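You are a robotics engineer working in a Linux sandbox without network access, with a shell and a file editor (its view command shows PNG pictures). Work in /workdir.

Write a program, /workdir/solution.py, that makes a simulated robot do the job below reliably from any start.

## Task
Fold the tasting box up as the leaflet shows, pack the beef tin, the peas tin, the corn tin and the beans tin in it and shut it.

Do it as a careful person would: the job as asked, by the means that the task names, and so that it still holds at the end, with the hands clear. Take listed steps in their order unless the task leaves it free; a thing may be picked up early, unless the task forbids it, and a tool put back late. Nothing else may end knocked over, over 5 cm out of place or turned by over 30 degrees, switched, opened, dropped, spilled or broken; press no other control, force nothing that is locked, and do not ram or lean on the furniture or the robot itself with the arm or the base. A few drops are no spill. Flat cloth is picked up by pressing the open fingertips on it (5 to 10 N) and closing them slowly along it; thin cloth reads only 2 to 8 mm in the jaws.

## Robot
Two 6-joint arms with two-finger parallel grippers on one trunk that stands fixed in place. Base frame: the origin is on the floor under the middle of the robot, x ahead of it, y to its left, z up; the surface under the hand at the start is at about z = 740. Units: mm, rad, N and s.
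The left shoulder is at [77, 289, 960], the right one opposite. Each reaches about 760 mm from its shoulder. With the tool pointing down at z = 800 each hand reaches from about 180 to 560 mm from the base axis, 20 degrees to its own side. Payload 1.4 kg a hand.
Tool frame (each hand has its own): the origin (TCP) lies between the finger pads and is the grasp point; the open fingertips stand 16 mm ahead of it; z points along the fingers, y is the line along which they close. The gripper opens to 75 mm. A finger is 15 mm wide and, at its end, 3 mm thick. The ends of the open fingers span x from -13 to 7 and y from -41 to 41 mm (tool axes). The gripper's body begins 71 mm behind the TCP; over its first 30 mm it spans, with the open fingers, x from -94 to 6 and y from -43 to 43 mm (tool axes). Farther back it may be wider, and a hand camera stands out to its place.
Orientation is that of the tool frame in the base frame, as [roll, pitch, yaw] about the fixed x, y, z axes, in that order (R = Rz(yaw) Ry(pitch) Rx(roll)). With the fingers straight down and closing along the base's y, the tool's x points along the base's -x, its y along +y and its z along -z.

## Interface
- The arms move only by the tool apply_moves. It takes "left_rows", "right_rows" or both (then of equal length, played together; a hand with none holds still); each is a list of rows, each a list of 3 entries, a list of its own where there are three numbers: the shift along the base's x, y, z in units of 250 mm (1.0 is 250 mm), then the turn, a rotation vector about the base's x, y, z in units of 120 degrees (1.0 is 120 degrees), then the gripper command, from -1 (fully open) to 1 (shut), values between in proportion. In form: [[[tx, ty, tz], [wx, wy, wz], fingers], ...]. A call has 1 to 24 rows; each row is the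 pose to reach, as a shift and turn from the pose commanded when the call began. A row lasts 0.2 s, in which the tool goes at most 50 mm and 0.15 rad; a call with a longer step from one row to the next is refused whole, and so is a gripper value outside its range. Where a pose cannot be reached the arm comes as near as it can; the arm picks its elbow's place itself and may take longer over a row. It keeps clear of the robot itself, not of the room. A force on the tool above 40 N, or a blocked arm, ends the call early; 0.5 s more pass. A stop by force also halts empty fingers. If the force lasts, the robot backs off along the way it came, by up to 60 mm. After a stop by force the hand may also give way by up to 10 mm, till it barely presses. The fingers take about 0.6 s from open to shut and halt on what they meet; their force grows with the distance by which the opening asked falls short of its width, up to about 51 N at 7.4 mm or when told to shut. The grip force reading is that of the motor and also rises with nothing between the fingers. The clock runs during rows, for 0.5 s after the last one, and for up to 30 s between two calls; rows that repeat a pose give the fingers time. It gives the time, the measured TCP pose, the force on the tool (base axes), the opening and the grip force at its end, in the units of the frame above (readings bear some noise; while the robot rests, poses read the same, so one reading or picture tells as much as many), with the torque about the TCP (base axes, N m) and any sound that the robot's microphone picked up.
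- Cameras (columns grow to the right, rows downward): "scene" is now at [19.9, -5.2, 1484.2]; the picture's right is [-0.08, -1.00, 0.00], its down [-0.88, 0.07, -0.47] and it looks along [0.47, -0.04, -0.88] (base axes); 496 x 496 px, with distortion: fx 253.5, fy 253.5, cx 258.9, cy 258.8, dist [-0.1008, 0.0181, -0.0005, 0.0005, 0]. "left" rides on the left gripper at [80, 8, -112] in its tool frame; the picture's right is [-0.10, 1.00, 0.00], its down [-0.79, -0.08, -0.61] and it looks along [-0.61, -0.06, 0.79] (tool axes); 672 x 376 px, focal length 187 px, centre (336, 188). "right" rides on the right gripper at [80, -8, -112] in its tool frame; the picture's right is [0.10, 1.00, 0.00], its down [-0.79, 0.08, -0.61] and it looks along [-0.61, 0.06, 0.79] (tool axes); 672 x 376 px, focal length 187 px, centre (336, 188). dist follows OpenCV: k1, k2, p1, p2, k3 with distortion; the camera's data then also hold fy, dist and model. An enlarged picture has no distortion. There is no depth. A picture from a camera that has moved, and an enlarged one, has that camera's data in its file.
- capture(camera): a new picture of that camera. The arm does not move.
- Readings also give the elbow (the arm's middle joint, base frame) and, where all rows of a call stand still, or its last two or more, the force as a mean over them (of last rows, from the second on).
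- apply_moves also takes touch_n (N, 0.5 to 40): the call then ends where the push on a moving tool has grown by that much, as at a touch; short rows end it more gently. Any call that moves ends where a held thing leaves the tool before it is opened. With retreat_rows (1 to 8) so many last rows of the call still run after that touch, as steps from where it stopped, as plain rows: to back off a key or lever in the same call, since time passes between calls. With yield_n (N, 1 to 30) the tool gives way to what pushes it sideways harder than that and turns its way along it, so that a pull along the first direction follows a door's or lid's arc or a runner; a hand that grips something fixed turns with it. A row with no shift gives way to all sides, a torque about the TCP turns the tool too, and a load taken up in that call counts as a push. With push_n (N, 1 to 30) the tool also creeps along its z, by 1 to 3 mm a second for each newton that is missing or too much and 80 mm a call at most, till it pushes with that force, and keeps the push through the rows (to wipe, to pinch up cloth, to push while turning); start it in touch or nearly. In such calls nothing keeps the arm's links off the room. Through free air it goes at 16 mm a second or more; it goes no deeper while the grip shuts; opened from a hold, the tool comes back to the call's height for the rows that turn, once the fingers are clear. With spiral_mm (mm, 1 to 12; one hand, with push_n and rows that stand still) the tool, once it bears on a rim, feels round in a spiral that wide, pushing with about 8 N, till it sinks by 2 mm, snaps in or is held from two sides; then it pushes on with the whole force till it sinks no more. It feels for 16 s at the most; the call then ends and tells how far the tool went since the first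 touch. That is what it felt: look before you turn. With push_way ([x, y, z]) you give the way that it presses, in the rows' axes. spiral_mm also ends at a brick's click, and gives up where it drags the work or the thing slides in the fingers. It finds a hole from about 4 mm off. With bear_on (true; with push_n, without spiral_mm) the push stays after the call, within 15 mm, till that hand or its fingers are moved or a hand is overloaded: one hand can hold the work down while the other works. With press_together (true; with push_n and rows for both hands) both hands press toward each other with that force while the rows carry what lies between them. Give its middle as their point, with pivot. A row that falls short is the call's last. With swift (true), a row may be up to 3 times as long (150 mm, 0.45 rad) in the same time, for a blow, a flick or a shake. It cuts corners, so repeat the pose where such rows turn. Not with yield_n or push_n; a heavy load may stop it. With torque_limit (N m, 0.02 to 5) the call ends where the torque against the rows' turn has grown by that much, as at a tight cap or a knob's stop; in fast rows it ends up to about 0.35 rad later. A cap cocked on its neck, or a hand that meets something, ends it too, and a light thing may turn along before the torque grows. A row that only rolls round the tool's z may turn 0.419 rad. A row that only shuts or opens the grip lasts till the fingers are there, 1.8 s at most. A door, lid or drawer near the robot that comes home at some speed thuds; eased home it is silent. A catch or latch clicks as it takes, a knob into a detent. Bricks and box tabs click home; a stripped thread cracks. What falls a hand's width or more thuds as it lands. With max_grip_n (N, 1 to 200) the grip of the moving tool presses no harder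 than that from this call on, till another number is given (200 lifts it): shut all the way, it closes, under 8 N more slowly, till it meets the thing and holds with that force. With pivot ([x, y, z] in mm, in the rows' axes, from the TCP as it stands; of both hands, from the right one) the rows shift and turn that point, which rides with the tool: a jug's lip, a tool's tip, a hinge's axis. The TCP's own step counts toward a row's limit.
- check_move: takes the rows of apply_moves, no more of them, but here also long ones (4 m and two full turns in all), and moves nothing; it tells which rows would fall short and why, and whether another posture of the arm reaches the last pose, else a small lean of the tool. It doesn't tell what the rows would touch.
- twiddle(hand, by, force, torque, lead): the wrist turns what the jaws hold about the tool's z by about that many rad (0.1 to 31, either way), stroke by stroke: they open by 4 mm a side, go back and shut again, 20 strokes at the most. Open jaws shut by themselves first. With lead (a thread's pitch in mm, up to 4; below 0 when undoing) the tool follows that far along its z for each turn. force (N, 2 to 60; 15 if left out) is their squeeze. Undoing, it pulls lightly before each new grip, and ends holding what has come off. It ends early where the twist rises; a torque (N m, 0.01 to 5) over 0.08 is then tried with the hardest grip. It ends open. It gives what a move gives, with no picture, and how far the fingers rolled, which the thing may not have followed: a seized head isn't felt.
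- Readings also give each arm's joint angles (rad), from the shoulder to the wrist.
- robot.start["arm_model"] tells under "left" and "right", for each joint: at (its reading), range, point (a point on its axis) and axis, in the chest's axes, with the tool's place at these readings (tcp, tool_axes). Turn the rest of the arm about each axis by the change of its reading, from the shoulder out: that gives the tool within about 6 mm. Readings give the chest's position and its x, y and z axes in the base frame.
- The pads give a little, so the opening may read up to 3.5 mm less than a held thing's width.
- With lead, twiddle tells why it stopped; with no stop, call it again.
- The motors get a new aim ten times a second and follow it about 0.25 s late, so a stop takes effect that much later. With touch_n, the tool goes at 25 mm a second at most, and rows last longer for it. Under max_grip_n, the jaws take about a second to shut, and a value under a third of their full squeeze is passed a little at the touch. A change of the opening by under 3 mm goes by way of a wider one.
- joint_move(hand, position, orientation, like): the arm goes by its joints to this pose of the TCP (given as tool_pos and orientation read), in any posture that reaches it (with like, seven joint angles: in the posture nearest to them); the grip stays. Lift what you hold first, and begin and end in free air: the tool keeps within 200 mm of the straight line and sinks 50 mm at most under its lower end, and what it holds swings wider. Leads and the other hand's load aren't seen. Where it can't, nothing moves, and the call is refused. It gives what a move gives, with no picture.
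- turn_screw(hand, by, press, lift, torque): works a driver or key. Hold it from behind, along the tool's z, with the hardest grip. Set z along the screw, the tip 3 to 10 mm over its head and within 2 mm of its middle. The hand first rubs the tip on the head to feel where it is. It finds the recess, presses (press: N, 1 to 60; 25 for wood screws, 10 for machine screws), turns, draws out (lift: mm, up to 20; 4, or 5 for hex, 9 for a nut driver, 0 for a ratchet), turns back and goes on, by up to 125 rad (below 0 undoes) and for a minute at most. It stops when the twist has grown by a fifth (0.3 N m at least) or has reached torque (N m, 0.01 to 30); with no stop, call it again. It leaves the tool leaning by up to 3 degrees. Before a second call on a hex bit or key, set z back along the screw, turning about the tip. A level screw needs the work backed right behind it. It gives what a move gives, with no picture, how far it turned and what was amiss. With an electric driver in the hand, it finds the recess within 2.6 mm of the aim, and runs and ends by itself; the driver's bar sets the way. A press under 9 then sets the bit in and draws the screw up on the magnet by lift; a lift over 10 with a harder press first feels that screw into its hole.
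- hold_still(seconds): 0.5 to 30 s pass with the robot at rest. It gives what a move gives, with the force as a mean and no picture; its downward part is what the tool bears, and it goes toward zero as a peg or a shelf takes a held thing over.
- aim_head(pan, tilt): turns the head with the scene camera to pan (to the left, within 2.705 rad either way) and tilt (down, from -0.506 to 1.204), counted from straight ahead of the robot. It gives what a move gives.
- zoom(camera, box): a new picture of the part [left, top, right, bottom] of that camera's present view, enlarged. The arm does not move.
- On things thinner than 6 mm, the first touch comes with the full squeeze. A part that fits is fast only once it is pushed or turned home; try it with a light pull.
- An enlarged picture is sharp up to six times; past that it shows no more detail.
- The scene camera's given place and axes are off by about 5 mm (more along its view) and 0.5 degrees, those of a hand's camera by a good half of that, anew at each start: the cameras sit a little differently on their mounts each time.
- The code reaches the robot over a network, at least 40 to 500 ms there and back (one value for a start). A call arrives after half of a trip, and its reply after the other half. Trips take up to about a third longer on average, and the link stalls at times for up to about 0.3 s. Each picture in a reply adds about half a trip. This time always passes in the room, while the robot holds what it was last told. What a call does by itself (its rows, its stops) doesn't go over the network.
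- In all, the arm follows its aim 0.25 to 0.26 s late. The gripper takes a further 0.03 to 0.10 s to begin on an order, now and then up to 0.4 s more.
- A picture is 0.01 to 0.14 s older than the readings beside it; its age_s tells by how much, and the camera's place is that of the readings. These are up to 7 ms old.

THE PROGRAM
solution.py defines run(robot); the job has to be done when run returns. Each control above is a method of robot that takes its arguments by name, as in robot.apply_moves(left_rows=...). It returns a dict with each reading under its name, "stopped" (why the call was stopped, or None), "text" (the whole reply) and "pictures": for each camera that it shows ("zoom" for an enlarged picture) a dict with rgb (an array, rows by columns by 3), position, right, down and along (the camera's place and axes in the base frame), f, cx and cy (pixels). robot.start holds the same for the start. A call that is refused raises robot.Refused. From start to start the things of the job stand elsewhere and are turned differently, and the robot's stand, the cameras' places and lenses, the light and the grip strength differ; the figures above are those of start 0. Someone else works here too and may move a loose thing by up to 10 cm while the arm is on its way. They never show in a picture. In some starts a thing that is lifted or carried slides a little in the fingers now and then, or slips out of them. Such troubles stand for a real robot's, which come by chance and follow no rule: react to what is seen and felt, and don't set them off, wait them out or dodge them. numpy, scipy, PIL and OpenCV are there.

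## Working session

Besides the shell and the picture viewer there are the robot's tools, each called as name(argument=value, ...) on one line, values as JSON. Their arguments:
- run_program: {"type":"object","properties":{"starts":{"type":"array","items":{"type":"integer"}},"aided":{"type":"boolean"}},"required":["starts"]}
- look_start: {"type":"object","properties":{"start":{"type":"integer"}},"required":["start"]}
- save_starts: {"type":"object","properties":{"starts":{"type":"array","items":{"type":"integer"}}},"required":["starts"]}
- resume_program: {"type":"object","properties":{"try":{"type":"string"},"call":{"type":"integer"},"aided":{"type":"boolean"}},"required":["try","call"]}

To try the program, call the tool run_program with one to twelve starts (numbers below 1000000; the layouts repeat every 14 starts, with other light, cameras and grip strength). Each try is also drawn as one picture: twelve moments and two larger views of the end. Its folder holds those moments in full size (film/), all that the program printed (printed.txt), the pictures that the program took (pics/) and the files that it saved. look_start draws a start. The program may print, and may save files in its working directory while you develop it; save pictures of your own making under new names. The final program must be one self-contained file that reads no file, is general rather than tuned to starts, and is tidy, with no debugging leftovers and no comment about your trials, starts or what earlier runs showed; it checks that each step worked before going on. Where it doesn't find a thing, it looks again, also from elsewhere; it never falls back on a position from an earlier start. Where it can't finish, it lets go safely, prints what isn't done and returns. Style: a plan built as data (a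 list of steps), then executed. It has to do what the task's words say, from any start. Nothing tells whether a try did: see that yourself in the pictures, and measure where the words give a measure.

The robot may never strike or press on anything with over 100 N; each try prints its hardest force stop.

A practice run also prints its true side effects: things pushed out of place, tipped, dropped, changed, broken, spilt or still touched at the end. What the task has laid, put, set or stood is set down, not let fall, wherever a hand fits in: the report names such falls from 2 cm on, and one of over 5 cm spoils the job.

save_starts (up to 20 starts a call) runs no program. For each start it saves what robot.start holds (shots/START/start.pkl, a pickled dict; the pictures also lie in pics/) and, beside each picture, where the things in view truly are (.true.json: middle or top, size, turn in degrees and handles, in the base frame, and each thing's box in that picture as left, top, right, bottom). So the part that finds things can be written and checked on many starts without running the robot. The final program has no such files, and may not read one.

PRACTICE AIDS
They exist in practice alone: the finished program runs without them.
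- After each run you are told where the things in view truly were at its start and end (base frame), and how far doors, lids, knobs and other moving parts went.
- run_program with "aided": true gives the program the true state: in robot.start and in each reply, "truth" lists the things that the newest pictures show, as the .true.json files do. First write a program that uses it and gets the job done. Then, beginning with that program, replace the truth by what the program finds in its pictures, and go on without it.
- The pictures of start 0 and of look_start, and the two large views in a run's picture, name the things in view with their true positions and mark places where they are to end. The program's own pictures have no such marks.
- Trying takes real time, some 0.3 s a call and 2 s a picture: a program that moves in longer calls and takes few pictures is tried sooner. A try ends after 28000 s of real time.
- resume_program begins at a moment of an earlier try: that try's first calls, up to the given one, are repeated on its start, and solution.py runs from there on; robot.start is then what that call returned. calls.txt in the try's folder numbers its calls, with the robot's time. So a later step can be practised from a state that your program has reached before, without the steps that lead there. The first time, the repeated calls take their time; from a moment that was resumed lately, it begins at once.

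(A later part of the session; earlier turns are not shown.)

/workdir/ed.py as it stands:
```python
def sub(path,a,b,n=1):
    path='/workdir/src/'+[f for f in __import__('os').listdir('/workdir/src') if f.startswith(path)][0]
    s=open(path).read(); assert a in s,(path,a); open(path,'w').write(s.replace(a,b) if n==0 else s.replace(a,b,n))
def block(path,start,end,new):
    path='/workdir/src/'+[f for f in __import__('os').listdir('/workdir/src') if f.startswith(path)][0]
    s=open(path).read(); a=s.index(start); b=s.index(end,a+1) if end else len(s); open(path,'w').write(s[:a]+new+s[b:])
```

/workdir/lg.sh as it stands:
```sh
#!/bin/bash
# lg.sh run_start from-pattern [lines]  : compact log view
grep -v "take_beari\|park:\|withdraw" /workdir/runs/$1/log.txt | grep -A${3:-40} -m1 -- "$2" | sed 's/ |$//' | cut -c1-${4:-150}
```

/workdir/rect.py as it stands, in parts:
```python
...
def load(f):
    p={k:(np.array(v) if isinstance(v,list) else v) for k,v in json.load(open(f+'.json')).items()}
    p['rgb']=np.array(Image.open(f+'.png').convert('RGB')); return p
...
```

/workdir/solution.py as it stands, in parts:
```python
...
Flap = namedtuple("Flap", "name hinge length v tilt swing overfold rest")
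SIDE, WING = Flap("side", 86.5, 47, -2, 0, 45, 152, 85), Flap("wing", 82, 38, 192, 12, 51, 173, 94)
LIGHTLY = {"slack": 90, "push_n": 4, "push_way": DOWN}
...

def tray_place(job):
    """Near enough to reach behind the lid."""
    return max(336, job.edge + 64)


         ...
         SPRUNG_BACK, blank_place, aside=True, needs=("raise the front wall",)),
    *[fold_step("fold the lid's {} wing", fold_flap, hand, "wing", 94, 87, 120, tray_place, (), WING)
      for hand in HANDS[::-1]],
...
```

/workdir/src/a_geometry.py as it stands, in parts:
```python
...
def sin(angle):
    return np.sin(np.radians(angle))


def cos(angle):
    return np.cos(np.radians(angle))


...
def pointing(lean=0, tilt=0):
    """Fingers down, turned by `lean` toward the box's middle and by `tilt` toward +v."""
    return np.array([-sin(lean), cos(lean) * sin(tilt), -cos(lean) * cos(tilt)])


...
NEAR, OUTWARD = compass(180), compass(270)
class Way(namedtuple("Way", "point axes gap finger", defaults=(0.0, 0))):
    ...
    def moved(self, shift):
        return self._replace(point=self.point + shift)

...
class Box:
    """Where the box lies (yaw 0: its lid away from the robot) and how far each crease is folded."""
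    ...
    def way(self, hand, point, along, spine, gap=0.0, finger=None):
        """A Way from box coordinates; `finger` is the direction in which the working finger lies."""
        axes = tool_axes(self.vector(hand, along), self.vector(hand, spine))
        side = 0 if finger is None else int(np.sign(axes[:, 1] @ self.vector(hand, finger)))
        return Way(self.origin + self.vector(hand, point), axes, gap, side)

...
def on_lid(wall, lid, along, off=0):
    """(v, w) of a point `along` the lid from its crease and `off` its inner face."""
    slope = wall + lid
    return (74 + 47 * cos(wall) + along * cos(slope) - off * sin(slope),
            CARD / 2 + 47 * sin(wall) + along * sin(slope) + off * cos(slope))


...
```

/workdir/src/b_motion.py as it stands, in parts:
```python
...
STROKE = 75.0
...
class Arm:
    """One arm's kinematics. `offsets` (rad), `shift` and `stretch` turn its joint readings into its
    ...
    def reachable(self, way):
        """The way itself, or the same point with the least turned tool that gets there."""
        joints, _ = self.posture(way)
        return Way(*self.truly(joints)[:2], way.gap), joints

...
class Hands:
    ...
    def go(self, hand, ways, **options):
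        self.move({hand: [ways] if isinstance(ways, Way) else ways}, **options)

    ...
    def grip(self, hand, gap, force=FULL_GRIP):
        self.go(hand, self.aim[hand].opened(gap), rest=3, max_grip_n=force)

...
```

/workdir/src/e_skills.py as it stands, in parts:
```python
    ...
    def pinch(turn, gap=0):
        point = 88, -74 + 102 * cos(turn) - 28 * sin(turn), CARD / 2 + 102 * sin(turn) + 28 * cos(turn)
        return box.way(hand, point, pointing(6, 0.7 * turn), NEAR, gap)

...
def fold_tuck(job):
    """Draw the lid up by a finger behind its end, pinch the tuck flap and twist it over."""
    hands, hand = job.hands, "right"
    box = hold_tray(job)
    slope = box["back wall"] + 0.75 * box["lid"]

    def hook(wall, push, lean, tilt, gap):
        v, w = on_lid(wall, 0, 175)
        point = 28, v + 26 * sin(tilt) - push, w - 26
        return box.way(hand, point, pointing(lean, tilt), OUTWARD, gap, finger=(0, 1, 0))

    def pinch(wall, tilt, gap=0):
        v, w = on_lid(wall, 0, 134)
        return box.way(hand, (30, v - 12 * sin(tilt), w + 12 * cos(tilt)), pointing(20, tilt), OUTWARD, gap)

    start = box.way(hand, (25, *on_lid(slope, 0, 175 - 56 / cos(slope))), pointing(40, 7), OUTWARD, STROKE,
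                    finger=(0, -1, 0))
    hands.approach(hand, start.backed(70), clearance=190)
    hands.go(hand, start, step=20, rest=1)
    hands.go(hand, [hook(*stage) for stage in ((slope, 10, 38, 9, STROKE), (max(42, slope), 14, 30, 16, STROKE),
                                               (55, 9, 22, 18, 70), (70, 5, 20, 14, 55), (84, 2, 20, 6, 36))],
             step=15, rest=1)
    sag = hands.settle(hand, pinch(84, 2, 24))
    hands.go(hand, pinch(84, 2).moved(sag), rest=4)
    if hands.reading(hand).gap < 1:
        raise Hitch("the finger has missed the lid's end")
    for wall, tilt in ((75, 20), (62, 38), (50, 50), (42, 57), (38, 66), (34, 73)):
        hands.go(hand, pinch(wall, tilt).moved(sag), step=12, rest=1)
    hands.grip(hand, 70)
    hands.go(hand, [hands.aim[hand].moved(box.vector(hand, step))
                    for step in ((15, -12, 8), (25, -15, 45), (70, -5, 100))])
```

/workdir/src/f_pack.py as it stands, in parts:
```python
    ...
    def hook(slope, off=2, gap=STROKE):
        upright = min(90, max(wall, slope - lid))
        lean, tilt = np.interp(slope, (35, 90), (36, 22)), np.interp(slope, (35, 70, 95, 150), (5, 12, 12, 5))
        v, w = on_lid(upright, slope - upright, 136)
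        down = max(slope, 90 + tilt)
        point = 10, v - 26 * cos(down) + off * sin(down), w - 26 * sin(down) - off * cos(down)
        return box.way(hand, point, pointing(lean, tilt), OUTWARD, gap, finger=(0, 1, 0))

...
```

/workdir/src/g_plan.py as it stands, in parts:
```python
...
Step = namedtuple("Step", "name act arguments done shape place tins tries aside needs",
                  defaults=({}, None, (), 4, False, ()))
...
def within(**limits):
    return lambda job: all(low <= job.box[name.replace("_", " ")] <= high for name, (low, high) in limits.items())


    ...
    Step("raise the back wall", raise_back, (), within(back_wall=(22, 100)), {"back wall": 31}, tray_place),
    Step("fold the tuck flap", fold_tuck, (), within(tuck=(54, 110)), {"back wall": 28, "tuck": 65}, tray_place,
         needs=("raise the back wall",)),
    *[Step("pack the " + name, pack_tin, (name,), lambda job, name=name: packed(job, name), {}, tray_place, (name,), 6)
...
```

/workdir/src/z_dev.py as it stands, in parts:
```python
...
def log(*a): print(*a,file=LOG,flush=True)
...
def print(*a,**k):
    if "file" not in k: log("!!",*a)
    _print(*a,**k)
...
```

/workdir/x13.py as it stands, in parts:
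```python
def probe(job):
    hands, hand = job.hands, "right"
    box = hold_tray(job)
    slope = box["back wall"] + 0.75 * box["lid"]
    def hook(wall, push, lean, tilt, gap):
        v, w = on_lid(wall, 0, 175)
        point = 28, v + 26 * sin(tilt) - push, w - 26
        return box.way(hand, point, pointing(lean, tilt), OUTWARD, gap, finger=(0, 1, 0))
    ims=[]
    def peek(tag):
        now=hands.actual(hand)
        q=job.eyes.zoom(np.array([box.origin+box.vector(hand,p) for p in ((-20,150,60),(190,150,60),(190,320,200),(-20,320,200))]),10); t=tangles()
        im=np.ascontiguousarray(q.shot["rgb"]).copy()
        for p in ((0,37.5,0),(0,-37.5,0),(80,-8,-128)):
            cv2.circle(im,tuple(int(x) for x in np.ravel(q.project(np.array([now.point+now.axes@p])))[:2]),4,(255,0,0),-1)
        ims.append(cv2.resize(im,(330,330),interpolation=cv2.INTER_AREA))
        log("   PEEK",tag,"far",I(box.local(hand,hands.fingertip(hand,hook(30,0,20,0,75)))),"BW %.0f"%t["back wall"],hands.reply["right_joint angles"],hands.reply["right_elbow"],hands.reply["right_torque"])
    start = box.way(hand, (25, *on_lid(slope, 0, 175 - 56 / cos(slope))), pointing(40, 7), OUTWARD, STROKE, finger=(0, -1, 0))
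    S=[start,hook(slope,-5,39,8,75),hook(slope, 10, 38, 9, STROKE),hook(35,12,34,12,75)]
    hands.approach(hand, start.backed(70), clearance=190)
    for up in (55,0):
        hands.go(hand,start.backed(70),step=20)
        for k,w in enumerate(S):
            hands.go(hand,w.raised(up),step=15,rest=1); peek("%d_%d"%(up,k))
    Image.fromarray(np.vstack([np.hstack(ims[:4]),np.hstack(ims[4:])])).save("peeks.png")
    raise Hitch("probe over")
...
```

View /workdir/runs/089_start101/peeks.png

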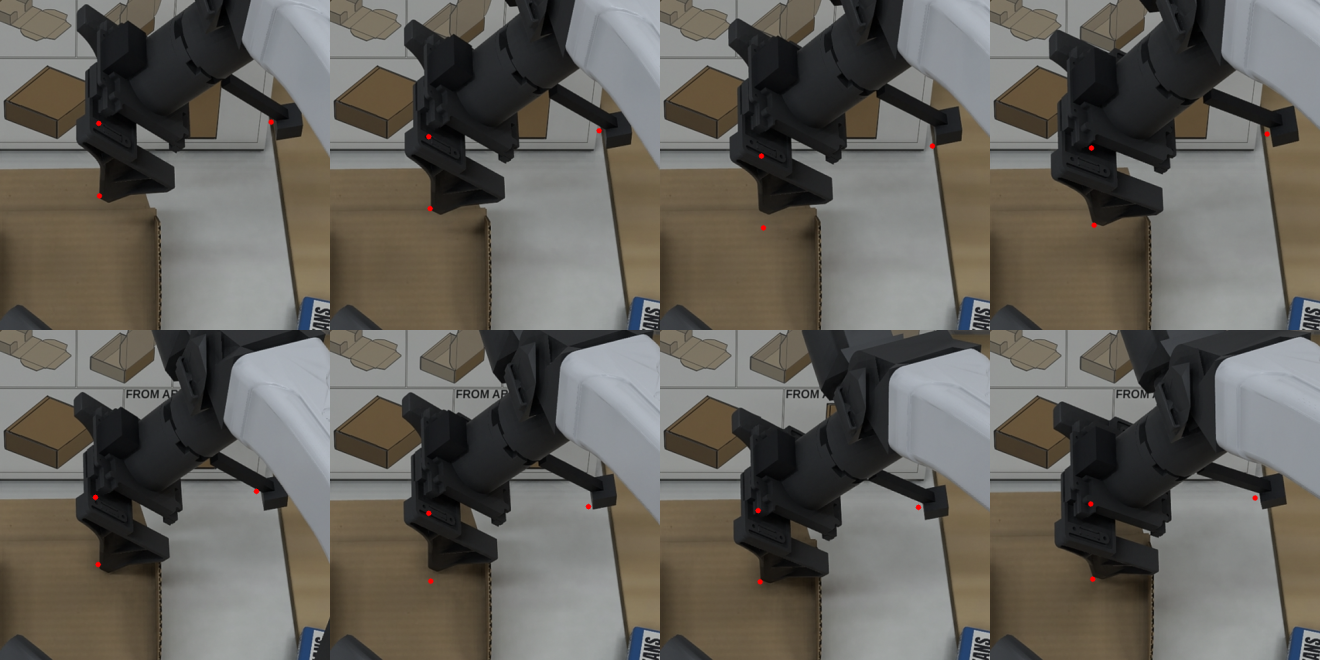

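```bash
cd /workdir; cat > p2.py <<'EOF'
from ed import *
sub('e_','''    hands.go(hand, [hook(*stage) for stage in ((slope, 10, 38, 9, STROKE), (max(42, slope), 14, 30, 16, STROKE),
                                               (55, 9, 22, 18, 70), (70, 5, 20, 14, 55), (84, 2, 20, 6, 36))],
             step=15, rest=1)
''','''    for stage in ((slope, -10, 40, 7, STROKE), (slope, -2, 39, 8, STROKE), (slope, 6, 38, 9, STROKE),
                  (slope + 4, 13, 36, 11, STROKE), (slope + 9, 15, 33, 13, STROKE),
                  (max(43, slope + 9), 16, 30, 16, STROKE), (55, 12, 22, 18, 70), (70, 7, 20, 14, 55),
                  (84, 2, 20, 6, 36)):
        hands.go(hand, hook(*stage), step=12, rest=1)
''')
sub('e_','175 - 56 / cos(slope)','175 - 52 / cos(slope)')
sub('e_','''pinch the tuck flap and twist it over."""''','''pinch the tuck flap and twist it over.
    The outstretched arm keeps to its path only in short moves."""''')
EOF
python3 p2.py; ./mk.py TRIES=1 STOP_AFTER="'tuck'" "resume=087_start101:tuck"; sed -n '/^def draw_lid_over/,/^def press_lid/p' src/f_pack.py
```

```text
resume at call 556 fold the tuck flap
def draw_lid_over(job, hand):
    """Hook the far finger behind the lid's end and push the lid over by its outer face, till the tuck flap
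    hangs over the front wall, just under the near finger. The other hand pins the box by that wall's top."""
    hands, wall, lid = job.hands, job.box["back wall"], job.box["lid"]
    box = hold_down(job, OTHER[hand], (71, -69), pointing(45, -17), compass(162), 8, height=48)

    def hook(slope, off=2, gap=STROKE):
        upright = min(90, max(wall, slope - lid))
        lean, tilt = np.interp(slope, (35, 90), (36, 22)), np.interp(slope, (35, 70, 95, 150), (5, 12, 12, 5))
        v, w = on_lid(upright, slope - upright, 136)
        down = max(slope, 90 + tilt)
        point = 10, v - 26 * cos(down) + off * sin(down), w - 26 * sin(down) - off * cos(down)
        return box.way(hand, point, pointing(lean, tilt), OUTWARD, gap, finger=(0, 1, 0))

    behind = hook(wall + lid, 24)
    hands.approach(hand, behind.backed(90), clearance=230)
    hands.go(hand, behind, step=20, rest=1)
    hands.go(hand, hook(wall + lid, 0), step=8)
    for slopes in (range(40, 111, 10), (120, 130, 140, 150, 156)):
        hands.go(hand, [hook(max(slope, wall + lid)) for slope in slopes], step=12, rest=1)
        seen = job.glance({"back wall": 90, "lid": slopes[-1] - 90})
        if lid_slope(seen) < slopes[-1] - 25:
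            raise Hitch("the lid has not come along with the finger")
        job.box = Box(*seen.pose, job.box.angles)
    sag = hands.settle(hand, hook(156), step=5)
    hands.go(hand, hook(156, gap=44).moved(sag), rest=3)


def shut_lid(job):
    """Draw the lid over and push its tuck flap in behind the front wall with the near finger,
    while the other hand keeps the box from sliding."""
    hands, hand, helper = job.hands, "right", "left"
    draw_lid_over(job, hand)
    box = job.box

    def backstop(u, v, w):
        return box.way(helper, (u, v, w), pointing(28, 5), OUTWARD)

    def on_tuck(slope, fold):
        v, w = on_lid(90, slope - 90, 136)
        down = slope + fold
        point = 8, v + 24 * cos(down) + 3 * sin(down), w + 24 * sin(down) - 3 * cos(down)
        return box.way(hand, point, pointing(22, 20), OUTWARD, 40, finger=(0, -1, 0))

    hands.go(helper, hands.aim[helper].backed(70), slack=50)
    hands.anchor(helper)
    hands.go(helper, [backstop(150, 92, 110), backstop(40, 92, 40), backstop(4, 92, 14)], rest=1)
    hands.settle(helper, backstop(4, 89, 10), step=5)
    hands.press(helper, 15, bear_on=True)
    extra = np.zeros(3)
    for slope, fold, tries in ((156, 74, 1), (157, 88, 2), (158, 107, 4), (164, 107, 3), (168, 101, 2)):
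        way = on_tuck(slope, fold)
        for _ in range(tries):
            hands.go(hand, way.moved(extra), step=5, rest=1, slack=60)
            _, v, w = box.axes.T @ (way.point - hands.fingertip(hand, way))
            if max(abs(v), abs(w)) < 1.5 or tries == 1:
                break
            push = np.clip(1.6 * v, -8, 8)
            extra = extra + box.axes @ (0, push, np.clip(0.8 * w, -8, 8) + 0.35 * push)
    hands.go(hand, hands.aim[hand].moved(0.7 * hands.lag(hand)), step=5, rest=1)

    here = hands.aim[helper]
    hands.go(helper, [here.moved(box.vector(helper, step)) for step in ((0, 12, 20), (60, 25, 90))])
    hands.park([helper])
    for tilt, v, w in ((10, -28, 63), (0, -28, 63), (-10, -27, 62), (-20, -24, 60), (-22, -22, 54)):
        hands.go(hand, box.way(hand, (10, v, w), pointing(22, tilt), OUTWARD, 40, finger=(0, 1, 0)), step=4, rest=1)
    hands.go(hand, hands.aim[hand].raised(25), step=4)


def press_lid(job):
```

resume_program(try="087_start101", call=556, aided=true)

```text
start 101: the program ran to its end; ended at 1045 s after 37 calls; force stops 0; side effects: none; picture: runs/090_start101/film.png
truly, at the start (base frame, mm): tasting box middle [362.0, 69.0, 741.0], turned -96.0 degrees; beef tin middle [397.0, 423.0, 750.0], turned -14.0 degrees; tasting box inside top [364.0, 69.0, 743.0], turned -96.0 degrees; peas tin middle [481.0, 334.0, 750.0], turned -24.0 degrees; corn tin middle [393.0, -199.0, 750.0], turned 69.0 degrees; beans tin middle [522.0, -176.0, 750.0], turned -7.0 degrees; tasting box right front ear middle [252.0, -30.0, 741.0], turned to -0.0 degrees (shut 90.0, open 0.0); tasting box right side middle [351.0, -41.0, 741.0], turned to 0.0 degrees (shut 90.0, open 0.0); tasting box front wall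 middle [265.0, 79.0, 741.0], turned to -0.0 degrees (shut 90.0, open 0.0); tasting box wall top middle [238.0, 81.0, 741.0], turned to -0.0 degrees (shut 90.0, open 0.0); tasting box inner wall middle [212.0, 84.0, 741.0], turned to -0.0 degrees (shut 90.0, open 0.0); tasting box right back ear middle [448.0, -50.0, 741.0], turned to 0.0 degrees (shut 90.0, open 0.0); tasting box left front ear middle [274.0, 188.0, 741.0], turned to -0.0 degrees (shut 90.0, open 0.0); tasting box left side middle [374.0, 178.0, 741.0], turned to 0.0 degrees (shut 90.0, open 0.0); tasting box back wall middle [460.0, 59.0, 741.0], turned to -0.0 degrees (shut 90.0, open 0.0); tasting box left back ear middle [470.0, 168.0, 741.0], turned to 0.0 degrees (shut 90.0, open 0.0)
truly, at the end (base frame, mm): tasting box middle [354.0, -7.0, 741.0], turned -89.0 degrees; beef tin middle [397.0, 423.0, 750.0], turned -14.0 degrees; tasting box inside top [356.0, -7.0, 743.0], turned -89.0 degrees; peas tin middle [481.0, 334.0, 750.0], turned -24.0 degrees; corn tin middle [389.0, -236.0, 750.0], turned 62.0 degrees; beans tin middle [504.0, -250.0, 750.0], turned -14.0 degrees; cup bracket middle [559.0, -555.0, 744.0], turned -90.0 degrees; catch beaker middle [616.0, -440.0, 779.0], turned -90.0 degrees; tasting box right side middle [355.0, -94.0, 765.0], turned to 89.3 degrees (shut 90.0, open 0.0); tasting box left side middle [353.0, 80.0, 765.0], turned to 89.0 degrees (shut 90.0, open 0.0); tasting box right back ear middle [424.0, -66.0, 765.0], turned to 92.5 degrees (shut 90.0, open 0.0); tasting box left back ear middle [423.0, 54.0, 765.0], turned to 90.6 degrees (shut 90.0, open 0.0)
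truly, parts that move: tasting box right front ear turns from 90 (shut) to 0 (open) degrees: -0 at the start, -0 to -0 on the way, -0 at the end; tasting box right side turns from 90 (shut) to 0 (open) degrees: 0 at the start, 0 to 89.4 on the way, 89.3 at the end; tasting box front wall turns from 90 (shut) to 0 (open) degrees: -0 at the start, -0 to 89.4 on the way, 89.4 at the end; tasting box wall top turns from 90 (shut) to 0 (open) degrees: -0 at the start, -0 to 85.6 on the way, 85.6 at the end; tasting box inner wall turns from 90 (shut) to 0 (open) degrees: -0 at the start, -0 to 93.5 on the way, 93.5 at the end; tasting box right back ear turns from 90 (shut) to 0 (open) degrees: 0 at the start, 0 to 92.5 on the way, 92.5 at the end; tasting box left front ear turns from 90 (shut) to 0 (open) degrees: -0 at the start, -0 to -0 on the way, -0 at the end; tasting box left side turns from 90 (shut) to 0 (open) degrees: 0 at the start, 0 to 89 on the way, 89 at the end
```

```bash
cd /workdir; grep "fold_tuck\|SEE\|!!" runs/090_start101/log.txt | cut -c1-130; for r in 081_start59 081_start65 083_start74; do grep "draw_lid" runs/$r/log.txt | head -5 | cut -c1-110; done; cat > t21.py <<'EOF'
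from off import *
import pickle
st=pickle.load(open('runs/087_start101/state.pkl','rb'))
arm=Arm(st['model']['right'],np.array([-0.1,0.1,959.9]))
for pose in ((340,0,0),(352,-5,0),(375,0,0),(390,10,3)):
    box=Box(*pose); wall,lid=28,0
    def hook(slope, off=2, gap=STROKE):
        upright = min(90, max(wall, slope - lid))
        lean, tilt = np.interp(slope, (35, 90), (36, 22)), np.interp(slope, (35, 70, 95, 150), (5, 12, 12, 5))
        v, w = on_lid(upright, slope - upright, 136)
        down = max(slope, 90 + tilt)
        point = 10, v - 26 * cos(down) + off * sin(down), w - 26 * sin(down) - off * cos(down)
        return box.way('right', point, pointing(lean, tilt), OUTWARD, gap, finger=(0, 1, 0))
    print(pose,[round(arm.reachable(w)[1][2],2) for w in (hook(28,24),hook(28,0),hook(40),hook(50),hook(60))])
EOF
python3 t21.py
```

```text
[563] SEE [345.5,-3.5,0.6] d[-6.5,0.5,-0.4] mis0.4 WT=90/86 1s
[564] fold_tuck:1397 r p[73,249,134] e[2,0,-1] F[1,-5,0] o75 | BW=27 RW=92
[565] fold_tuck:1398 r p[27,253,83] e[2,-3,1] F[2,-5,0] o75 |
[566] fold_tuck:1403 r p[29,245,70] e[1,-3,-3] F[-2,6,0] o75 | BW=25
[567] fold_tuck:1403 r p[27,241,72] e[-1,1,-1] F[-2,7,1] o75 |
[568] fold_tuck:1403 r p[27,239,72] e[-1,6,1] F[-1,8,1] o75 | TK=4
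[569] fold_tuck:1403 r p[28,231,86] e[0,12,2] F[0,8,1] o75 | BW=31 TK=1
[570] fold_tuck:1403 r p[28,220,102] e[0,13,3] F[-2,7,1] o75 | BW=36
[571] fold_tuck:1403 r p[28,204,122] e[0,12,5] F[-1,7,2] o75 | BW=42
[572] fold_tuck:1403 r p[25,175,151] e[-3,11,4] F[-3,6,2] o70 | BW=51 LID=3
[573] fold_tuck:1403 r p[26,131,178] e[-2,8,1] F[1,0,-2] o55 | BW=65 LID=5
[574] fold_tuck:1403 r p[27,89,195] e[-1,8,0] F[0,1,1] o36 | BW=76 LID=8
[575] fold_tuck:1404 r p[29,97,195] e[-1,5,2] F[3,-4,-1] o24 |
[576] fold_tuck:1404 r p[32,90,190] e[1,1,-2] F[-3,5,1] o24 |
[577] fold_tuck:1404 r p[29,94,196] e[0,4,2] F[2,-5,-1] o24 |
[578] fold_tuck:1405 r p[29,94,197] e[-1,4,2] F[0,1,3] o2 | LID=9 TK=8
[579] fold_tuck:1409 r p[29,116,191] e[-1,1,2] F[0,4,3] o2 | BW=66 LID=12 TK=32
[580] fold_tuck:1409 r p[29,150,173] e[-1,0,1] F[-2,4,2] o2 | BW=55 LID=8 TK=65 box[353,-6,1]
[581] fold_tuck:1409 r p[30,178,150] e[1,-1,0] F[0,-1,3] o2 | BW=46 LID=5 TK=88
[582] fold_tuck:1409 r p[31,195,130] e[1,-1,-1] F[0,0,1] o2 | BW=38 LID=4 TK=103
[583] fold_tuck:1409 r p[30,203,116] e[0,-1,-3] F[-1,-1,2] o2 | BW=34 TK=117
[584] fold_tuck:1409 r p[31,210,104] e[1,-1,-4] F[0,-1,2] o2 | BW=31 TK=128
[585] fold_tuck:1410 r p[31,211,108] e[1,0,0] F[0,0,1] o70 | BW=29 LID=-1 TK=65
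[586] fold_tuck:1411 r p[101,210,216] e[2,4,9] F[-1,4,-1] o70 |
[593] SEE [347.2,-7.0,0.4] d[-6.8,0.0,-0.6] mis0.3 WT=90/86 BW=28/29 TK=68/65 RW=97/92 2s
[1221] draw_lid_o:1540 r p[65,219,132] e[2,0,-1] F[2,-5,-1] o75 |
[1223] draw_lid_o:1541 r p[12,223,62] e[2,-2,2] F[2,-5,0] o75 |
[1225] draw_lid_o:1542 r p[12,204,56] e[2,3,-1] F[-1,5,-1] o75 | BW=26
[1227] draw_lid_o:1544 r p[9,7,147] e[-1,6,0] F[-2,4,0] o75 | LBE=90 LID=14
[1229] draw_lid_o:1544 r p[9,7,146] e[-1,5,0] F[0,3,1] o75 |
[1183] draw_lid_o:1540 r p[63,221,134] e[2,3,3] F[2,-7,0] o75 |
[1185] draw_lid_o:1541 r p[8,221,61] e[0,-3,3] F[2,-5,0] o75 |
[1187] draw_lid_o:1542 r p[9,205,61] e[-1,5,2] F[1,-2,0] o75 | BW=26 TK=68
[1189] draw_lid_o:1544 r p[11,8,147] e[1,6,1] F[-3,6,1] o75 | LBE=90 LID=15 TK=64 box[378,-5,1]
[1192] draw_lid_o:1544 r p[11,-59,94] e[2,4,2] F[0,1,3] o75 | LID=61
[728] draw_lid_o:1540 r p[64,218,130] e[1,-2,0] F[2,-5,-1] o75 |
[729] draw_lid_o:1541 r p[8,224,60] e[-2,-3,3] F[3,-7,1] o75 |
[730] draw_lid_o:1542 r p[9,206,56] e[-1,3,1] F[-1,7,0] o75 | BW=23 TK=72 box[346,-10,3]
[731] draw_lid_o:1544 r p[10,8,148] e[0,6,1] F[-2,5,0] o75 | LBE=90 LID=13 TK=65
[732] draw_lid_o:1544 r p[9,8,147] e[-1,6,1] F[-2,3,0] o75 |
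(340, 0, 0) [np.float64(0.79), np.float64(1.05), np.float64(1.17), np.float64(1.29), np.float64(1.42)]
(352, -5, 0) [np.float64(0.63), np.float64(0.96), np.float64(1.08), np.float64(1.22), np.float64(1.36)]
(375, 0, 0) [np.float64(0.6), np.float64(0.63), np.float64(0.83), np.float64(1.02), np.float64(1.2)]
(390, 10, 3) [np.float64(0.6), np.float64(0.6), np.float64(0.6), np.float64(0.71), np.float64(0.98)]
```

```bash
cd /workdir; cat > p3.py <<'EOF'
from ed import *
sub('f_','''    hands.go(hand, hook(wall + lid, 0), step=8)
    for slopes in (range(40, 111, 10),''','''    for slope, off in ((0, 12), (0, 0), (34, 2), (40, 2), (50, 2)):
        hands.go(hand, hook(max(slope, wall + lid), off), step=8)
    for slopes in (range(60, 111, 10),''')
sub('e_','''        hands.go(hand, pinch(wall, tilt).moved(sag), step=12, rest=1)
    hands.grip(hand, 70)''','''        hands.go(hand, pinch(wall, tilt).moved(sag), step=12, rest=1)
    job.notes["twisted"] = True
    hands.grip(hand, 70)''')
sub('g_','''    Step("fold the tuck flap", fold_tuck, (), within(tuck=(54, 110)), {"back wall": 28, "tuck": 65}, tray_place,
         needs=("raise the back wall",)),''','''    Step("fold the tuck flap", fold_tuck, (), lambda job: "twisted" in job.notes and 54 <= job.box["tuck"] <= 110,
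         {"back wall": 28, "tuck": 65}, tray_place, needs=("raise the back wall",)),''')
EOF
python3 p3.py; ./lg.sh 087_start57 "=== fold the lid's right wing" 130 130 | grep "SEE\|===\|!!\|loosen:11[01]" | head -44; grep "===" runs/087_start57/log.txt | cut -c1-70
```

```text
=== fold the lid's right wing (call 428, 1095 s real, 795 s robot)
[439] SEE [336.0,-0.8,-0.2] d[-3.0,-6.8,-0.2] mis0.8 RS=90/90 1s
[443] SEE [336.5,-1.0,-0.4] d[-2.5,-7.0,-0.4] mis0.8  1s
[457] SEE [336.0,-0.5,-0.2] d[-3.0,-7.5,-0.2] mis0.8  1s
[461] SEE [337.0,-0.5,-0.3] d[-2.0,-7.5,-0.3] mis0.8  1s
[475] SEE [336.5,-0.2,-0.1] d[-3.5,-7.2,-0.1] mis0.8  2s
[479] SEE [337.0,-0.2,-0.2] d[-3.0,-7.2,-0.2] mis0.8  1s
[493] SEE [336.5,0.5,0.2] d[-3.5,-7.5,0.2] mis0.8  1s
!! the card keeps slipping off the finger as the right wing is loosened
[497] SEE [336.8,0.8,0.4] d[-3.2,-7.2,0.4] mis0.7  2s
[520] SEE [336.8,0.0,0.1] d[-3.2,-7.0,0.1] mis0.8 RW=0/1 2s
[524] SEE [337.0,-0.2,-0.1] d[-3.0,-7.2,-0.1] mis0.9  1s
[538] SEE [338.0,3.2,-0.3] d[-3.0,-6.8,-0.3] mis0.8  1s
[542] SEE [339.2,3.0,-0.3] d[-1.8,-7.0,-0.3] mis0.6  1s
[556] SEE [339.2,6.8,-0.9] d[-3.8,-7.2,0.1] mis0.8 RW=0/6 1s
[560] SEE [340.2,7.0,-0.7] d[-2.8,-7.0,0.3] mis0.5 RW=0/11 1s
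=== take the bearings of the hands (call 5, 8 s real, 7 s robot)
=== fold up the right side (call 81, 140 s real, 129 s robot)
=== fold up the left side (call 207, 419 s real, 365 s robot)
=== fold in the right front ear (call 252, 557 s real, 450 s robot)
=== fold in the left front ear (call 266, 598 s real, 483 s robot)
=== fold in the left back ear (call 280, 640 s real, 516 s robot)
=== fold in the right back ear (call 308, 722 s real, 572 s robot)
=== raise the front wall (call 325, 778 s real, 606 s robot)
=== roll the inner wall down into its slots (call 376, 949 s real, 705
=== raise the front wall (call 376, 949 s real, 705 s robot)
=== fold the lid's right wing (call 428, 1095 s real, 795 s robot)
=== fold the lid's left wing (call 588, 1555 s real, 1111 s robot)
=== raise the back wall (call 654, 1740 s real, 1238 s robot)
=== fold the tuck flap (call 677, 1797 s real, 1284 s robot)
=== raise the back wall (call 677, 1797 s real, 1284 s robot)
```

```bash
cd /workdir; ./lg.sh 087_start57 "^\[439\]" 16 120; ./lg.sh 087_start57 "^\[524\]" 12 120; ./lg.sh 087_start61 "=== fold the lid's right wing" 60 120 | grep "loosen\|hold_down" | head -12; python3 - <<'EOF'
import glob,re
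for f in sorted(glob.glob('/workdir/runs/08[137]_start*/log.txt')):
    step=None; c={}; d=''
    for l in open(f):
        if l.startswith('==='): step=l[4:].split(' (')[0]
        if 'loosen:' in l: c[step]=c.get(step,0)+1
        if step and 'right wing' in step and 'SEE' in l and not d: d=re.search(r'd\[.*?\]',l).group(0)
    print(f[14:26],int(re.search(r'start(\d+)',f).group(1))%14,[round(v/10,1) for v in c.values()],d)
EOF
```

```text
[439] SEE [336.0,-0.8,-0.2] d[-3.0,-6.8,-0.2] mis0.8 RS=90/90 1s
[440] hold_down:1091 r p[97,191,62] e[2,-1,2] F[1,1,1] o0
[441] hold_down:1092 r p[96,192,17] e[1,0,2] F[1,0,1] o0
[442] hold_down:1093 r p[95,190,1] e[0,-2,-14] F[6,-1,13] o0
[443] SEE [336.5,-1.0,-0.4] d[-2.5,-7.0,-0.4] mis0.8  1s
[444] loosen:1121 l p[-112,191,69] e[-2,-1,2] F[0,1,2] o51
[445] touch_down:1101 l p[-112,188,17] e[-2,-4,3] F[-1,-3,5] o50
[446] touch_down:1102 l p[-112,188,16] e[-2,-4,9] F[-2,-8,15] o50
[447] touch_down:1103 l p[-112,189,18] e[-2,-3,11] F[0,-2,5] o50
[448] loosen:1123 l p[-69,193,13] e[-1,1,6] F[-3,-7,1] o50
[449] loosen:1124 l p[-67,193,35] e[-1,1,0] F[1,1,-2] o50
[450] loosen:1125 l p[-16,190,144] e[0,-2,2] F[3,6,2] o50
[451] loosen:1127 l p[-15,193,150] e[1,1,7] F[0,-1,1] o50
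[452] loosen:1128 l p[-112,190,58] e[-2,-2,2] F[0,0,-2] o50
[453] loosen:1129 r p[93,192,6] e[-1,2,-19] F[-2,4,-2] o0
[457] SEE [336.0,-0.5,-0.2] d[-3.0,-7.5,-0.2] mis0.8  1s
[458] hold_down:1091 r p[97,190,61] e[2,-2,1] F[-1,1,1] o0
[524] SEE [337.0,-0.2,-0.1] d[-3.0,-7.2,-0.1] mis0.9  1s
[525] loosen:1121 l p[-113,191,69] e[-2,-1,3] F[0,0,1] o50
[526] touch_down:1101 l p[-112,190,17] e[-2,-2,3] F[0,-2,2] o50
[527] touch_down:1102 l p[-111,191,10] e[-1,-1,3] F[1,-1,2] o50
[528] touch_down:1103 l p[-111,190,5] e[0,-2,-2] F[-1,-1,6] o50
[529] loosen:1123 l p[-92,190,3] e[-24,-2,-4] F[-10,-6,7] o51
[530] loosen:1124 l p[-91,191,21] e[-25,-1,-14] F[-8,2,-3] o51 | RW=4
[531] loosen:1125 l p[-19,190,135] e[-2,-2,-8] F[3,7,0] o50 | RW=0 box[341,10,0]
[532] loosen:1127 l p[-16,195,143] e[1,3,0] F[0,0,1] o50
[533] loosen:1128 l p[-112,189,50] e[-2,-3,-7] F[1,7,-1] o50
[534] loosen:1129 r p[93,191,5] e[-2,2,-20] F[0,0,-1] o0 | RW=2
[538] SEE [338.0,3.2,-0.3] d[-3.0,-6.8,-0.3] mis0.8  1s
[539] hold_down:1091 r p[97,190,61] e[2,-2,1] F[0,1,0] o0 | RW=5
[432] hold_down:1091 r p[96,190,63] e[1,-2,3] F[1,2,1] o0
[433] hold_down:1092 r p[97,193,17] e[2,1,2] F[0,-1,2] o0
[434] hold_down:1093 r p[95,191,0] e[0,-1,-15] F[5,-2,13] o0
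[436] loosen:1121 l p[-112,190,69] e[-2,-2,3] F[0,1,2] o50
[440] loosen:1123 l p[-92,193,3] e[-24,1,-4] F[-11,-5,7] o51
[441] loosen:1124 l p[-91,193,21] e[-25,1,-13] F[-7,1,-2] o51 | RW=4
[442] loosen:1125 l p[-43,193,135] e[-27,1,-7] F[-11,-3,4] o51 | LW=5 RW=39 box[333,-30,1]
[443] loosen:1127 l p[-41,194,139] e[-25,2,-3] F[-6,1,6] o51
[444] loosen:1128 l p[-112,188,49] e[-2,-4,-7] F[1,5,-2] o50 | LW=1 RW=1 box[333,-9,1]
[445] loosen:1129 r p[93,193,6] e[-1,2,-18] F[0,3,-2] o0 | RW=8
[450] hold_down:1091 l p[-44,183,62] e[-2,1,2] F[0,0,1] o0
[451] hold_down:1092 l p[-44,182,17] e[-2,0,2] F[-1,-2,1] o0
081_start56/ 0 [1.4, 0.7, 0.7, 0.7] d[2.5,5.2,0.2]
081_start57/ 1 [1.4, 0.7] 
081_start58/ 2 [1.4, 0.7, 0.7, 0.7] d[-1.8,0.8,0.0]
081_start59/ 3 [1.4, 0.7, 0.7, 0.7] d[-8.0,1.2,-0.1]
081_start61/ 5 [1.4, 0.7, 0.7, 0.7] d[-1.5,-0.8,-0.4]
081_start63/ 7 [0.7, 0.7, 0.7, 0.7] d[-3.8,-6.8,-0.4]
081_start64/ 8 [1.4, 0.7, 0.7, 0.7] d[-2.0,5.0,0.0]
081_start65/ 9 [1.4, 0.7, 0.7, 0.7] d[-5.5,4.0,-0.1]
081_start66/ 10 [1.4, 0.7, 0.7, 0.7] d[-5.0,0.5,0.1]
081_start67/ 11 [1.4, 0.7, 0.7, 0.7] d[-2.5,-1.2,0.0]
081_start68/ 12 [1.4, 0.7, 0.7, 0.7] d[-0.5,3.8,0.1]
081_start69/ 13 [1.4, 0.7, 0.7, 0.7] d[-4.8,1.5,0.3]
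083_start70/ 0 [1.4, 0.7, 0.7, 0.7] d[1.2,6.0,0.4]
083_start71/ 1 [1.4, 0.7, 1.4, 1.4] d[-3.0,-5.0,0.0]
083_start72/ 2 [1.4, 0.7, 0.7, 0.7] d[-2.8,-3.8,0.1]
083_start74/ 4 [1.4, 0.7, 0.7, 0.7] d[-12.5,1.2,0.1]
083_start75/ 5 [1.4, 0.7] 
083_start76/ 6 [0.7, 0.7, 0.7, 0.7] d[-4.2,-10.2,0.0]
083_start80/ 10 [1.4, 0.7, 0.7, 0.7] d[-5.8,0.5,0.0]
083_start82/ 12 [1.4, 0.7, 0.7, 1.4] d[-2.0,4.0,0.0]
087_start101 3 [1.4, 0.7, 0.7, 0.7] d[-7.2,0.5,0.1]
087_start106 8 [1.4, 0.7, 0.7, 0.7] d[2.2,3.8,0.4]
087_start107 9 [1.4, 0.7, 0.7, 0.7] d[-0.5,-1.2,-0.4]
087_start57/ 1 [0.7, 0.7, 3.5, 1.4] d[-3.0,-6.8,-0.2]
087_start59/ 3 [1.4, 0.7, 0.7, 0.7] d[-7.8,2.5,-0.1]
087_start61/ 5 [1.4, 0.7, 0.7, 0.7] d[-1.8,0.0,0.4]
```

```bash
cd /workdir; cat > p4.py <<'EOF'
from ed import *
sub('e_','Flap("wing", 82, 38, 192, 12','Flap("wing", 82, 38, 186, 12')
sub('g_','''def tray_place(job):''','''def wing_place(job):
    """Near enough for the hands on the flat lid to keep clear of what stands at the back of the table."""
    return max(323, job.edge + 64)


def tray_place(job):''')
sub('g_','94, 87, 120, tray_place','94, 87, 120, wing_place')
EOF
python3 p4.py; grep -n "192\|182" src/[a-g]*.py; ./mk.py final; python3 -m pyflakes solution.py 2>/dev/null; awk 'length>120' solution.py; md5sum solution.py; mkdir -p keep091; cp src/* solution.py keep091/ 2>/dev/null
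```

```text
3614f4c27e4be573b866bcc596414b9c  solution.py
```

run_program(starts=[112,113,114,115,116,117,118,119,120,121,122,124])

```text
start 112: the program ran to its end; ended at 1504 s after 764 calls; force stops 0; side effects: none; picture: runs/091_start112/film.png
truly, at the start (base frame, mm): tasting box middle [467.0, -88.0, 741.0], turned -124.0 degrees; beef tin middle [390.0, 220.0, 750.0], turned 71.0 degrees; tasting box inside top [469.0, -89.0, 743.0], turned -124.0 degrees; peas tin middle [533.0, 219.0, 750.0], turned 160.0 degrees; corn tin middle [274.0, -228.0, 750.0], turned -139.0 degrees; beans tin middle [407.0, -279.0, 750.0], turned -158.0 degrees; tasting box right front ear middle [323.0, -124.0, 741.0], turned to -0.0 degrees (shut 90.0, open 0.0); tasting box right side middle [406.0, -180.0, 741.0], turned to 0.0 degrees (shut 90.0, open 0.0); tasting box inner wall middle [342.0, -4.0, 741.0], turned to 0.0 degrees (shut 90.0, open 0.0); tasting box wall top middle [364.0, -19.0, 741.0], turned to -0.0 degrees (shut 90.0, open 0.0); tasting box left front ear middle [445.0, 59.0, 741.0], turned to -0.0 degrees (shut 90.0, open 0.0); tasting box front wall middle [386.0, -34.0, 741.0], turned to -0.0 degrees (shut 90.0, open 0.0); tasting box right back ear middle [487.0, -234.0, 741.0], turned to 0.0 degrees (shut 90.0, open 0.0); tasting box back wall middle [549.0, -143.0, 741.0], turned to -0.0 degrees (shut 90.0, open 0.0); tasting box left side middle [529.0, 3.0, 741.0], turned to 0.0 degrees (shut 90.0, open 0.0); tasting box right lid wing middle [573.0, -279.0, 741.0], turned to 0.0 degrees (shut 90.0, open 0.0)
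truly, at the end (base frame, mm): tasting box middle [331.0, -17.0, 741.0], turned -90.0 degrees; beef tin middle [371.0, 16.0, 753.0], turned -90.0 degrees; tasting box inside top [333.0, -17.0, 743.0], turned -90.0 degrees; peas tin middle [307.0, 20.0, 753.0], turned 90.0 degrees; tasting box right side middle [331.0, -104.0, 765.0], turned to 89.5 degrees (shut 90.0, open 0.0); tasting box right lid wing middle [335.0, -99.0, 768.0], turned to 91.2 degrees (shut 90.0, open 0.0); tasting box right front ear middle [260.0, -74.0, 765.0], turned to 89.6 degrees (shut 90.0, open 0.0); tasting box left side middle [331.0, 70.0, 765.0], turned to 89.5 degrees (shut 90.0, open 0.0); tasting box left lid wing middle [336.0, 63.0, 768.0], turned to 96.9 degrees (shut 90.0, open 0.0); cup bracket middle [559.0, -655.0, 744.0], turned -90.0 degrees; catch beaker middle [616.0, -540.0, 779.0], turned -90.0 degrees; tasting box left front ear middle [260.0, 41.0, 765.0], turned to 89.6 degrees (shut 90.0, open 0.0); tasting box right back ear middle [402.0, -78.0, 765.0], turned to 89.5 degrees (shut 90.0, open 0.0); tasting box wall top middle [260.0, -17.0, 789.0], turned to 89.2 degrees (shut 90.0, open 0.0); tasting box left back ear middle [402.0, 43.0, 765.0], turned to 89.5 degrees (shut 90.0, open 0.0)
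truly, parts that move: tasting box right front ear turns from 90 (shut) to 0 (open) degrees: -0 at the start, -49.5 to 134.1 on the way, 89.6 at the end; tasting box right side turns from 90 (shut) to 0 (open) degrees: 0 at the start, 0 to 152.5 on the way, 89.5 at the end; tasting box inner wall turns from 90 (shut) to 0 (open) degrees: 0 at the start, 0 to 105.4 on the way, 89.9 at the end; tasting box wall top turns from 90 (shut) to 0 (open) degrees: -0 at the start, -0 to 95.1 on the way, 89.2 at the end; tasting box left front ear turns from 90 (shut) to 0 (open) degrees: -0 at the start, -30 to 133.1 on the way, 89.6 at the end; tasting box front wall turns from 90 (shut) to 0 (open) degrees: -0 at the start, -0.1 to 90.7 on the way, 89.4 at the end; tasting box right back ear turns from 90 (shut) to 0 (open) degrees: 0 at the start, -49.5 to 172 on the way, 89.5 at the end; tasting box back wall turns from 90 (shut) to 0 (open) degrees: -0 at the start, -0.2 to 90.5 on the way, 87.5 at the end
The box is folded, packed and shut.

start 113: the program ran to its end; ended at 1478 s after 811 calls; force stops 0; side effects: none; picture: runs/091_start113/film.png
truly, at the start (base frame, mm): tasting box middle [331.0, -46.0, 741.0], turned -88.0 degrees; beef tin middle [201.0, 180.0, 750.0], turned -178.0 degrees; tasting box inside top [333.0, -46.0, 743.0], turned -88.0 degrees; peas tin middle [455.0, 154.0, 750.0], turned 141.0 degrees; corn tin middle [505.0, -322.0, 750.0], turned -162.0 degrees; beans tin middle [352.0, -255.0, 750.0], turned 107.0 degrees; tasting box left front ear middle [227.0, 60.0, 741.0], turned to -0.0 degrees (shut 90.0, open 0.0); tasting box left side middle [327.0, 64.0, 741.0], turned to 0.0 degrees (shut 90.0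, open 0.0); tasting box front wall middle [233.0, -50.0, 741.0], turned to -0.0 degrees (shut 90.0, open 0.0); tasting box wall top middle [207.0, -51.0, 741.0], turned to -0.0 degrees (shut 90.0, open 0.0); tasting box inner wall middle [180.0, -52.0, 741.0], turned to 0.0 degrees (shut 90.0, open 0.0); tasting box right front ear middle [235.0, -160.0, 741.0], turned to -0.0 degrees (shut 90.0, open 0.0); tasting box right side middle [335.0, -156.0, 741.0], turned to 0.0 degrees (shut 90.0, open 0.0); tasting box left back ear middle [424.0, 68.0, 741.0], turned to 0.0 degrees (shut 90.0, open 0.0); tasting box back wall middle [429.0, -42.0, 741.0], turned to -0.0 degrees (shut 90.0, open 0.0); tasting box right back ear middle [432.0, -152.0, 741.0], turned to 0.0 degrees (shut 90.0, open 0.0)
truly, at the end (base frame, mm): tasting box middle [343.0, -6.0, 741.0], turned -88.0 degrees; beef tin middle [379.0, 30.0, 753.0], turned 92.0 degrees; tasting box inside top [344.0, -6.0, 743.0], turned -88.0 degrees; peas tin middle [315.0, 28.0, 753.0], turned 92.0 degrees; corn tin middle [378.0, -38.0, 753.0], turned -90.0 degrees; beans tin middle [318.0, -41.0, 753.0], turned -88.0 degrees; catch beaker middle [566.0, -540.0, 779.0], turned -90.0 degrees; cup bracket middle [509.0, -655.0, 744.0], turned -90.0 degrees; tasting box right side middle [346.0, -93.0, 765.0], turned to 89.6 degrees (shut 90.0, open 0.0); tasting box right lid wing middle [351.0, -88.0, 767.0], turned to 91.7 degrees (shut 90.0, open 0.0); tasting box left side middle [339.0, 80.0, 765.0], turned to 89.6 degrees (shut 90.0, open 0.0); tasting box right front ear middle [274.0, -67.0, 765.0], turned to 89.6 degrees (shut 90.0, open 0.0); tasting box left lid wing middle [344.0, 75.0, 768.0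], turned to 93.8 degrees (shut 90.0, open 0.0); tasting box left front ear middle [269.0, 48.0, 765.0], turned to 89.6 degrees (shut 90.0, open 0.0); tasting box right back ear middle [416.0, -63.0, 765.0], turned to 89.5 degrees (shut 90.0, open 0.0); tasting box left back ear middle [411.0, 57.0, 765.0], turned to 89.5 degrees (shut 90.0, open 0.0)
truly, parts that move: tasting box left front ear turns from 90 (shut) to 0 (open) degrees: -0 at the start, -26 to 133.3 on the way, 89.6 at the end; tasting box left side turns from 90 (shut) to 0 (open) degrees: 0 at the start, 0 to 146.1 on the way, 89.6 at the end; tasting box front wall turns from 90 (shut) to 0 (open) degrees: -0 at the start, -0 to 90.7 on the way, 89.4 at the end; tasting box wall top turns from 90 (shut) to 0 (open) degrees: -0 at the start, -0 to 98.7 on the way, 90 at the end; tasting box inner wall turns from 90 (shut) to 0 (open) degrees: 0 at the start, 0 to 107.9 on the way, 89.2 at the end; tasting box right front ear turns from 90 (shut) to 0 (open) degrees: -0 at the start, -52 to 134.9 on the way, 89.6 at the end; tasting box right side turns from 90 (shut) to 0 (open) degrees: 0 at the start, 0 to 153.5 on the way, 89.6 at the end; tasting box left back ear turns from 90 (shut) to 0 (open) degrees: 0 at the start, -26 to 172 on the way, 89.5 at the end
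The box is folded, packed and shut.

start 114: the program ran to its end; ended at 1236 s after 756 calls; force stops 0; side effects: none; picture: runs/091_start114/film.png
truly, at the start (base frame, mm): tasting box middle [469.0, 47.0, 741.0], turned -73.0 degrees; beef tin middle [425.0, 276.0, 750.0], turned -141.0 degrees; tasting box inside top [470.0, 48.0, 743.0], turned -73.0 degrees; peas tin middle [556.0, 457.0, 750.0], turned 115.0 degrees; corn tin middle [488.0, -162.0, 750.0], turned -126.0 degrees; beans tin middle [650.0, -127.0, 750.0], turned -62.0 degrees; tasting box left front ear middle [341.0, 123.0, 741.0], turned to -0.0 degrees (shut 90.0, open 0.0); tasting box left side middle [436.0, 152.0, 741.0], turned to 0.0 degrees (shut 90.0, open 0.0); tasting box front wall middle [375.0, 18.0, 741.0], turned to -0.0 degrees (shut 90.0, open 0.0); tasting box left back ear middle [529.0, 181.0, 741.0], turned to 0.0 degrees (shut 90.0, open 0.0); tasting box wall top middle [350.0, 10.0, 741.0], turned to -0.0 degrees (shut 90.0, open 0.0); tasting box inner wall middle [324.0, 2.0, 741.0], turned to 0.0 degrees (shut 90.0, open 0.0); tasting box back wall middle [562.0, 76.0, 741.0], turned to -0.0 degrees (shut 90.0, open 0.0); tasting box left lid wing middle [624.0, 200.0, 741.0], turned to 0.0 degrees (shut 90.0, open 0.0); tasting box right front ear middle [406.0, -88.0, 741.0], turned to -0.0 degrees (shut 90.0, open 0.0); tasting box right side middle [501.0, -58.0, 741.0], turned to 0.0 degrees (shut 90.0, open 0.0)
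truly, at the end (base frame, mm): tasting box middle [334.0, -5.0, 741.0], turned -94.0 degrees; beef tin middle [378.0, 27.0, 753.0], turned 85.0 degrees; tasting box inside top [336.0, -5.0, 743.0], turned -94.0 degrees; peas tin middle [312.0, 33.0, 753.0], turned 86.0 degrees; corn tin middle [370.0, -44.0, 753.0], turned -95.0 degrees; beans tin middle [305.0, -39.0, 753.0], turned 85.0 degrees; tasting box right side middle [329.0, -92.0, 765.0], turned to 89.4 degrees (shut 90.0, open 0.0); tasting box right lid wing middle [334.0, -87.0, 769.0], turned to 90.2 degrees (shut 90.0, open 0.0); tasting box left side middle [340.0, 81.0, 765.0], turned to 89.4 degrees (shut 90.0, open 0.0); tasting box left lid wing middle [344.0, 76.0, 769.0], turned to 92.4 degrees (shut 90.0, open 0.0); tasting box right front ear middle [260.0, -58.0, 765.0], turned to 89.6 degrees (shut 90.0, open 0.0); cup bracket middle [609.0, -555.0, 744.0], turned -90.0 degrees; tasting box left front ear middle [267.0, 57.0, 765.0], turned to 89.6 degrees (shut 90.0, open 0.0); tasting box right back ear middle [401.0, -70.0, 765.0], turned to 89.4 degrees (shut 90.0, open 0.0); catch beaker middle [666.0, -440.0, 779.0], turned -90.0 degrees
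truly, parts that move: tasting box left front ear turns from 90 (shut) to 0 (open) degrees: -0 at the start, -28.2 to 132.9 on the way, 89.6 at the end; tasting box left side turns from 90 (shut) to 0 (open) degrees: 0 at the start, 0 to 147.1 on the way, 89.4 at the end; tasting box front wall turns from 90 (shut) to 0 (open) degrees: -0 at the start, -0 to 90.7 on the way, 89.4 at the end; tasting box left back ear turns from 90 (shut) to 0 (open) degrees: 0 at the start, -28.2 to 172 on the way, 89.5 at the end; tasting box wall top turns from 90 (shut) to 0 (open) degrees: -0 at the start, -0 to 95.5 on the way, 88.3 at the end; tasting box inner wall turns from 90 (shut) to 0 (open) degrees: 0 at the start, 0 to 107.9 on the way, 90.9 at the end; tasting box back wall turns from 90 (shut) to 0 (open) degrees: -0 at the start, -0.6 to 90.5 on the way, 87.4 at the end; tasting box left lid wing turns from 90 (shut) to 0 (open) degrees: 0 at the start, 0 to 172 on the way, 92.4 at the end
The box is folded, packed and shut.

start 115: the program ran to its end; ended at 1358 s after 765 calls; force stops 0; side effects: none; picture: runs/091_start115/film.png
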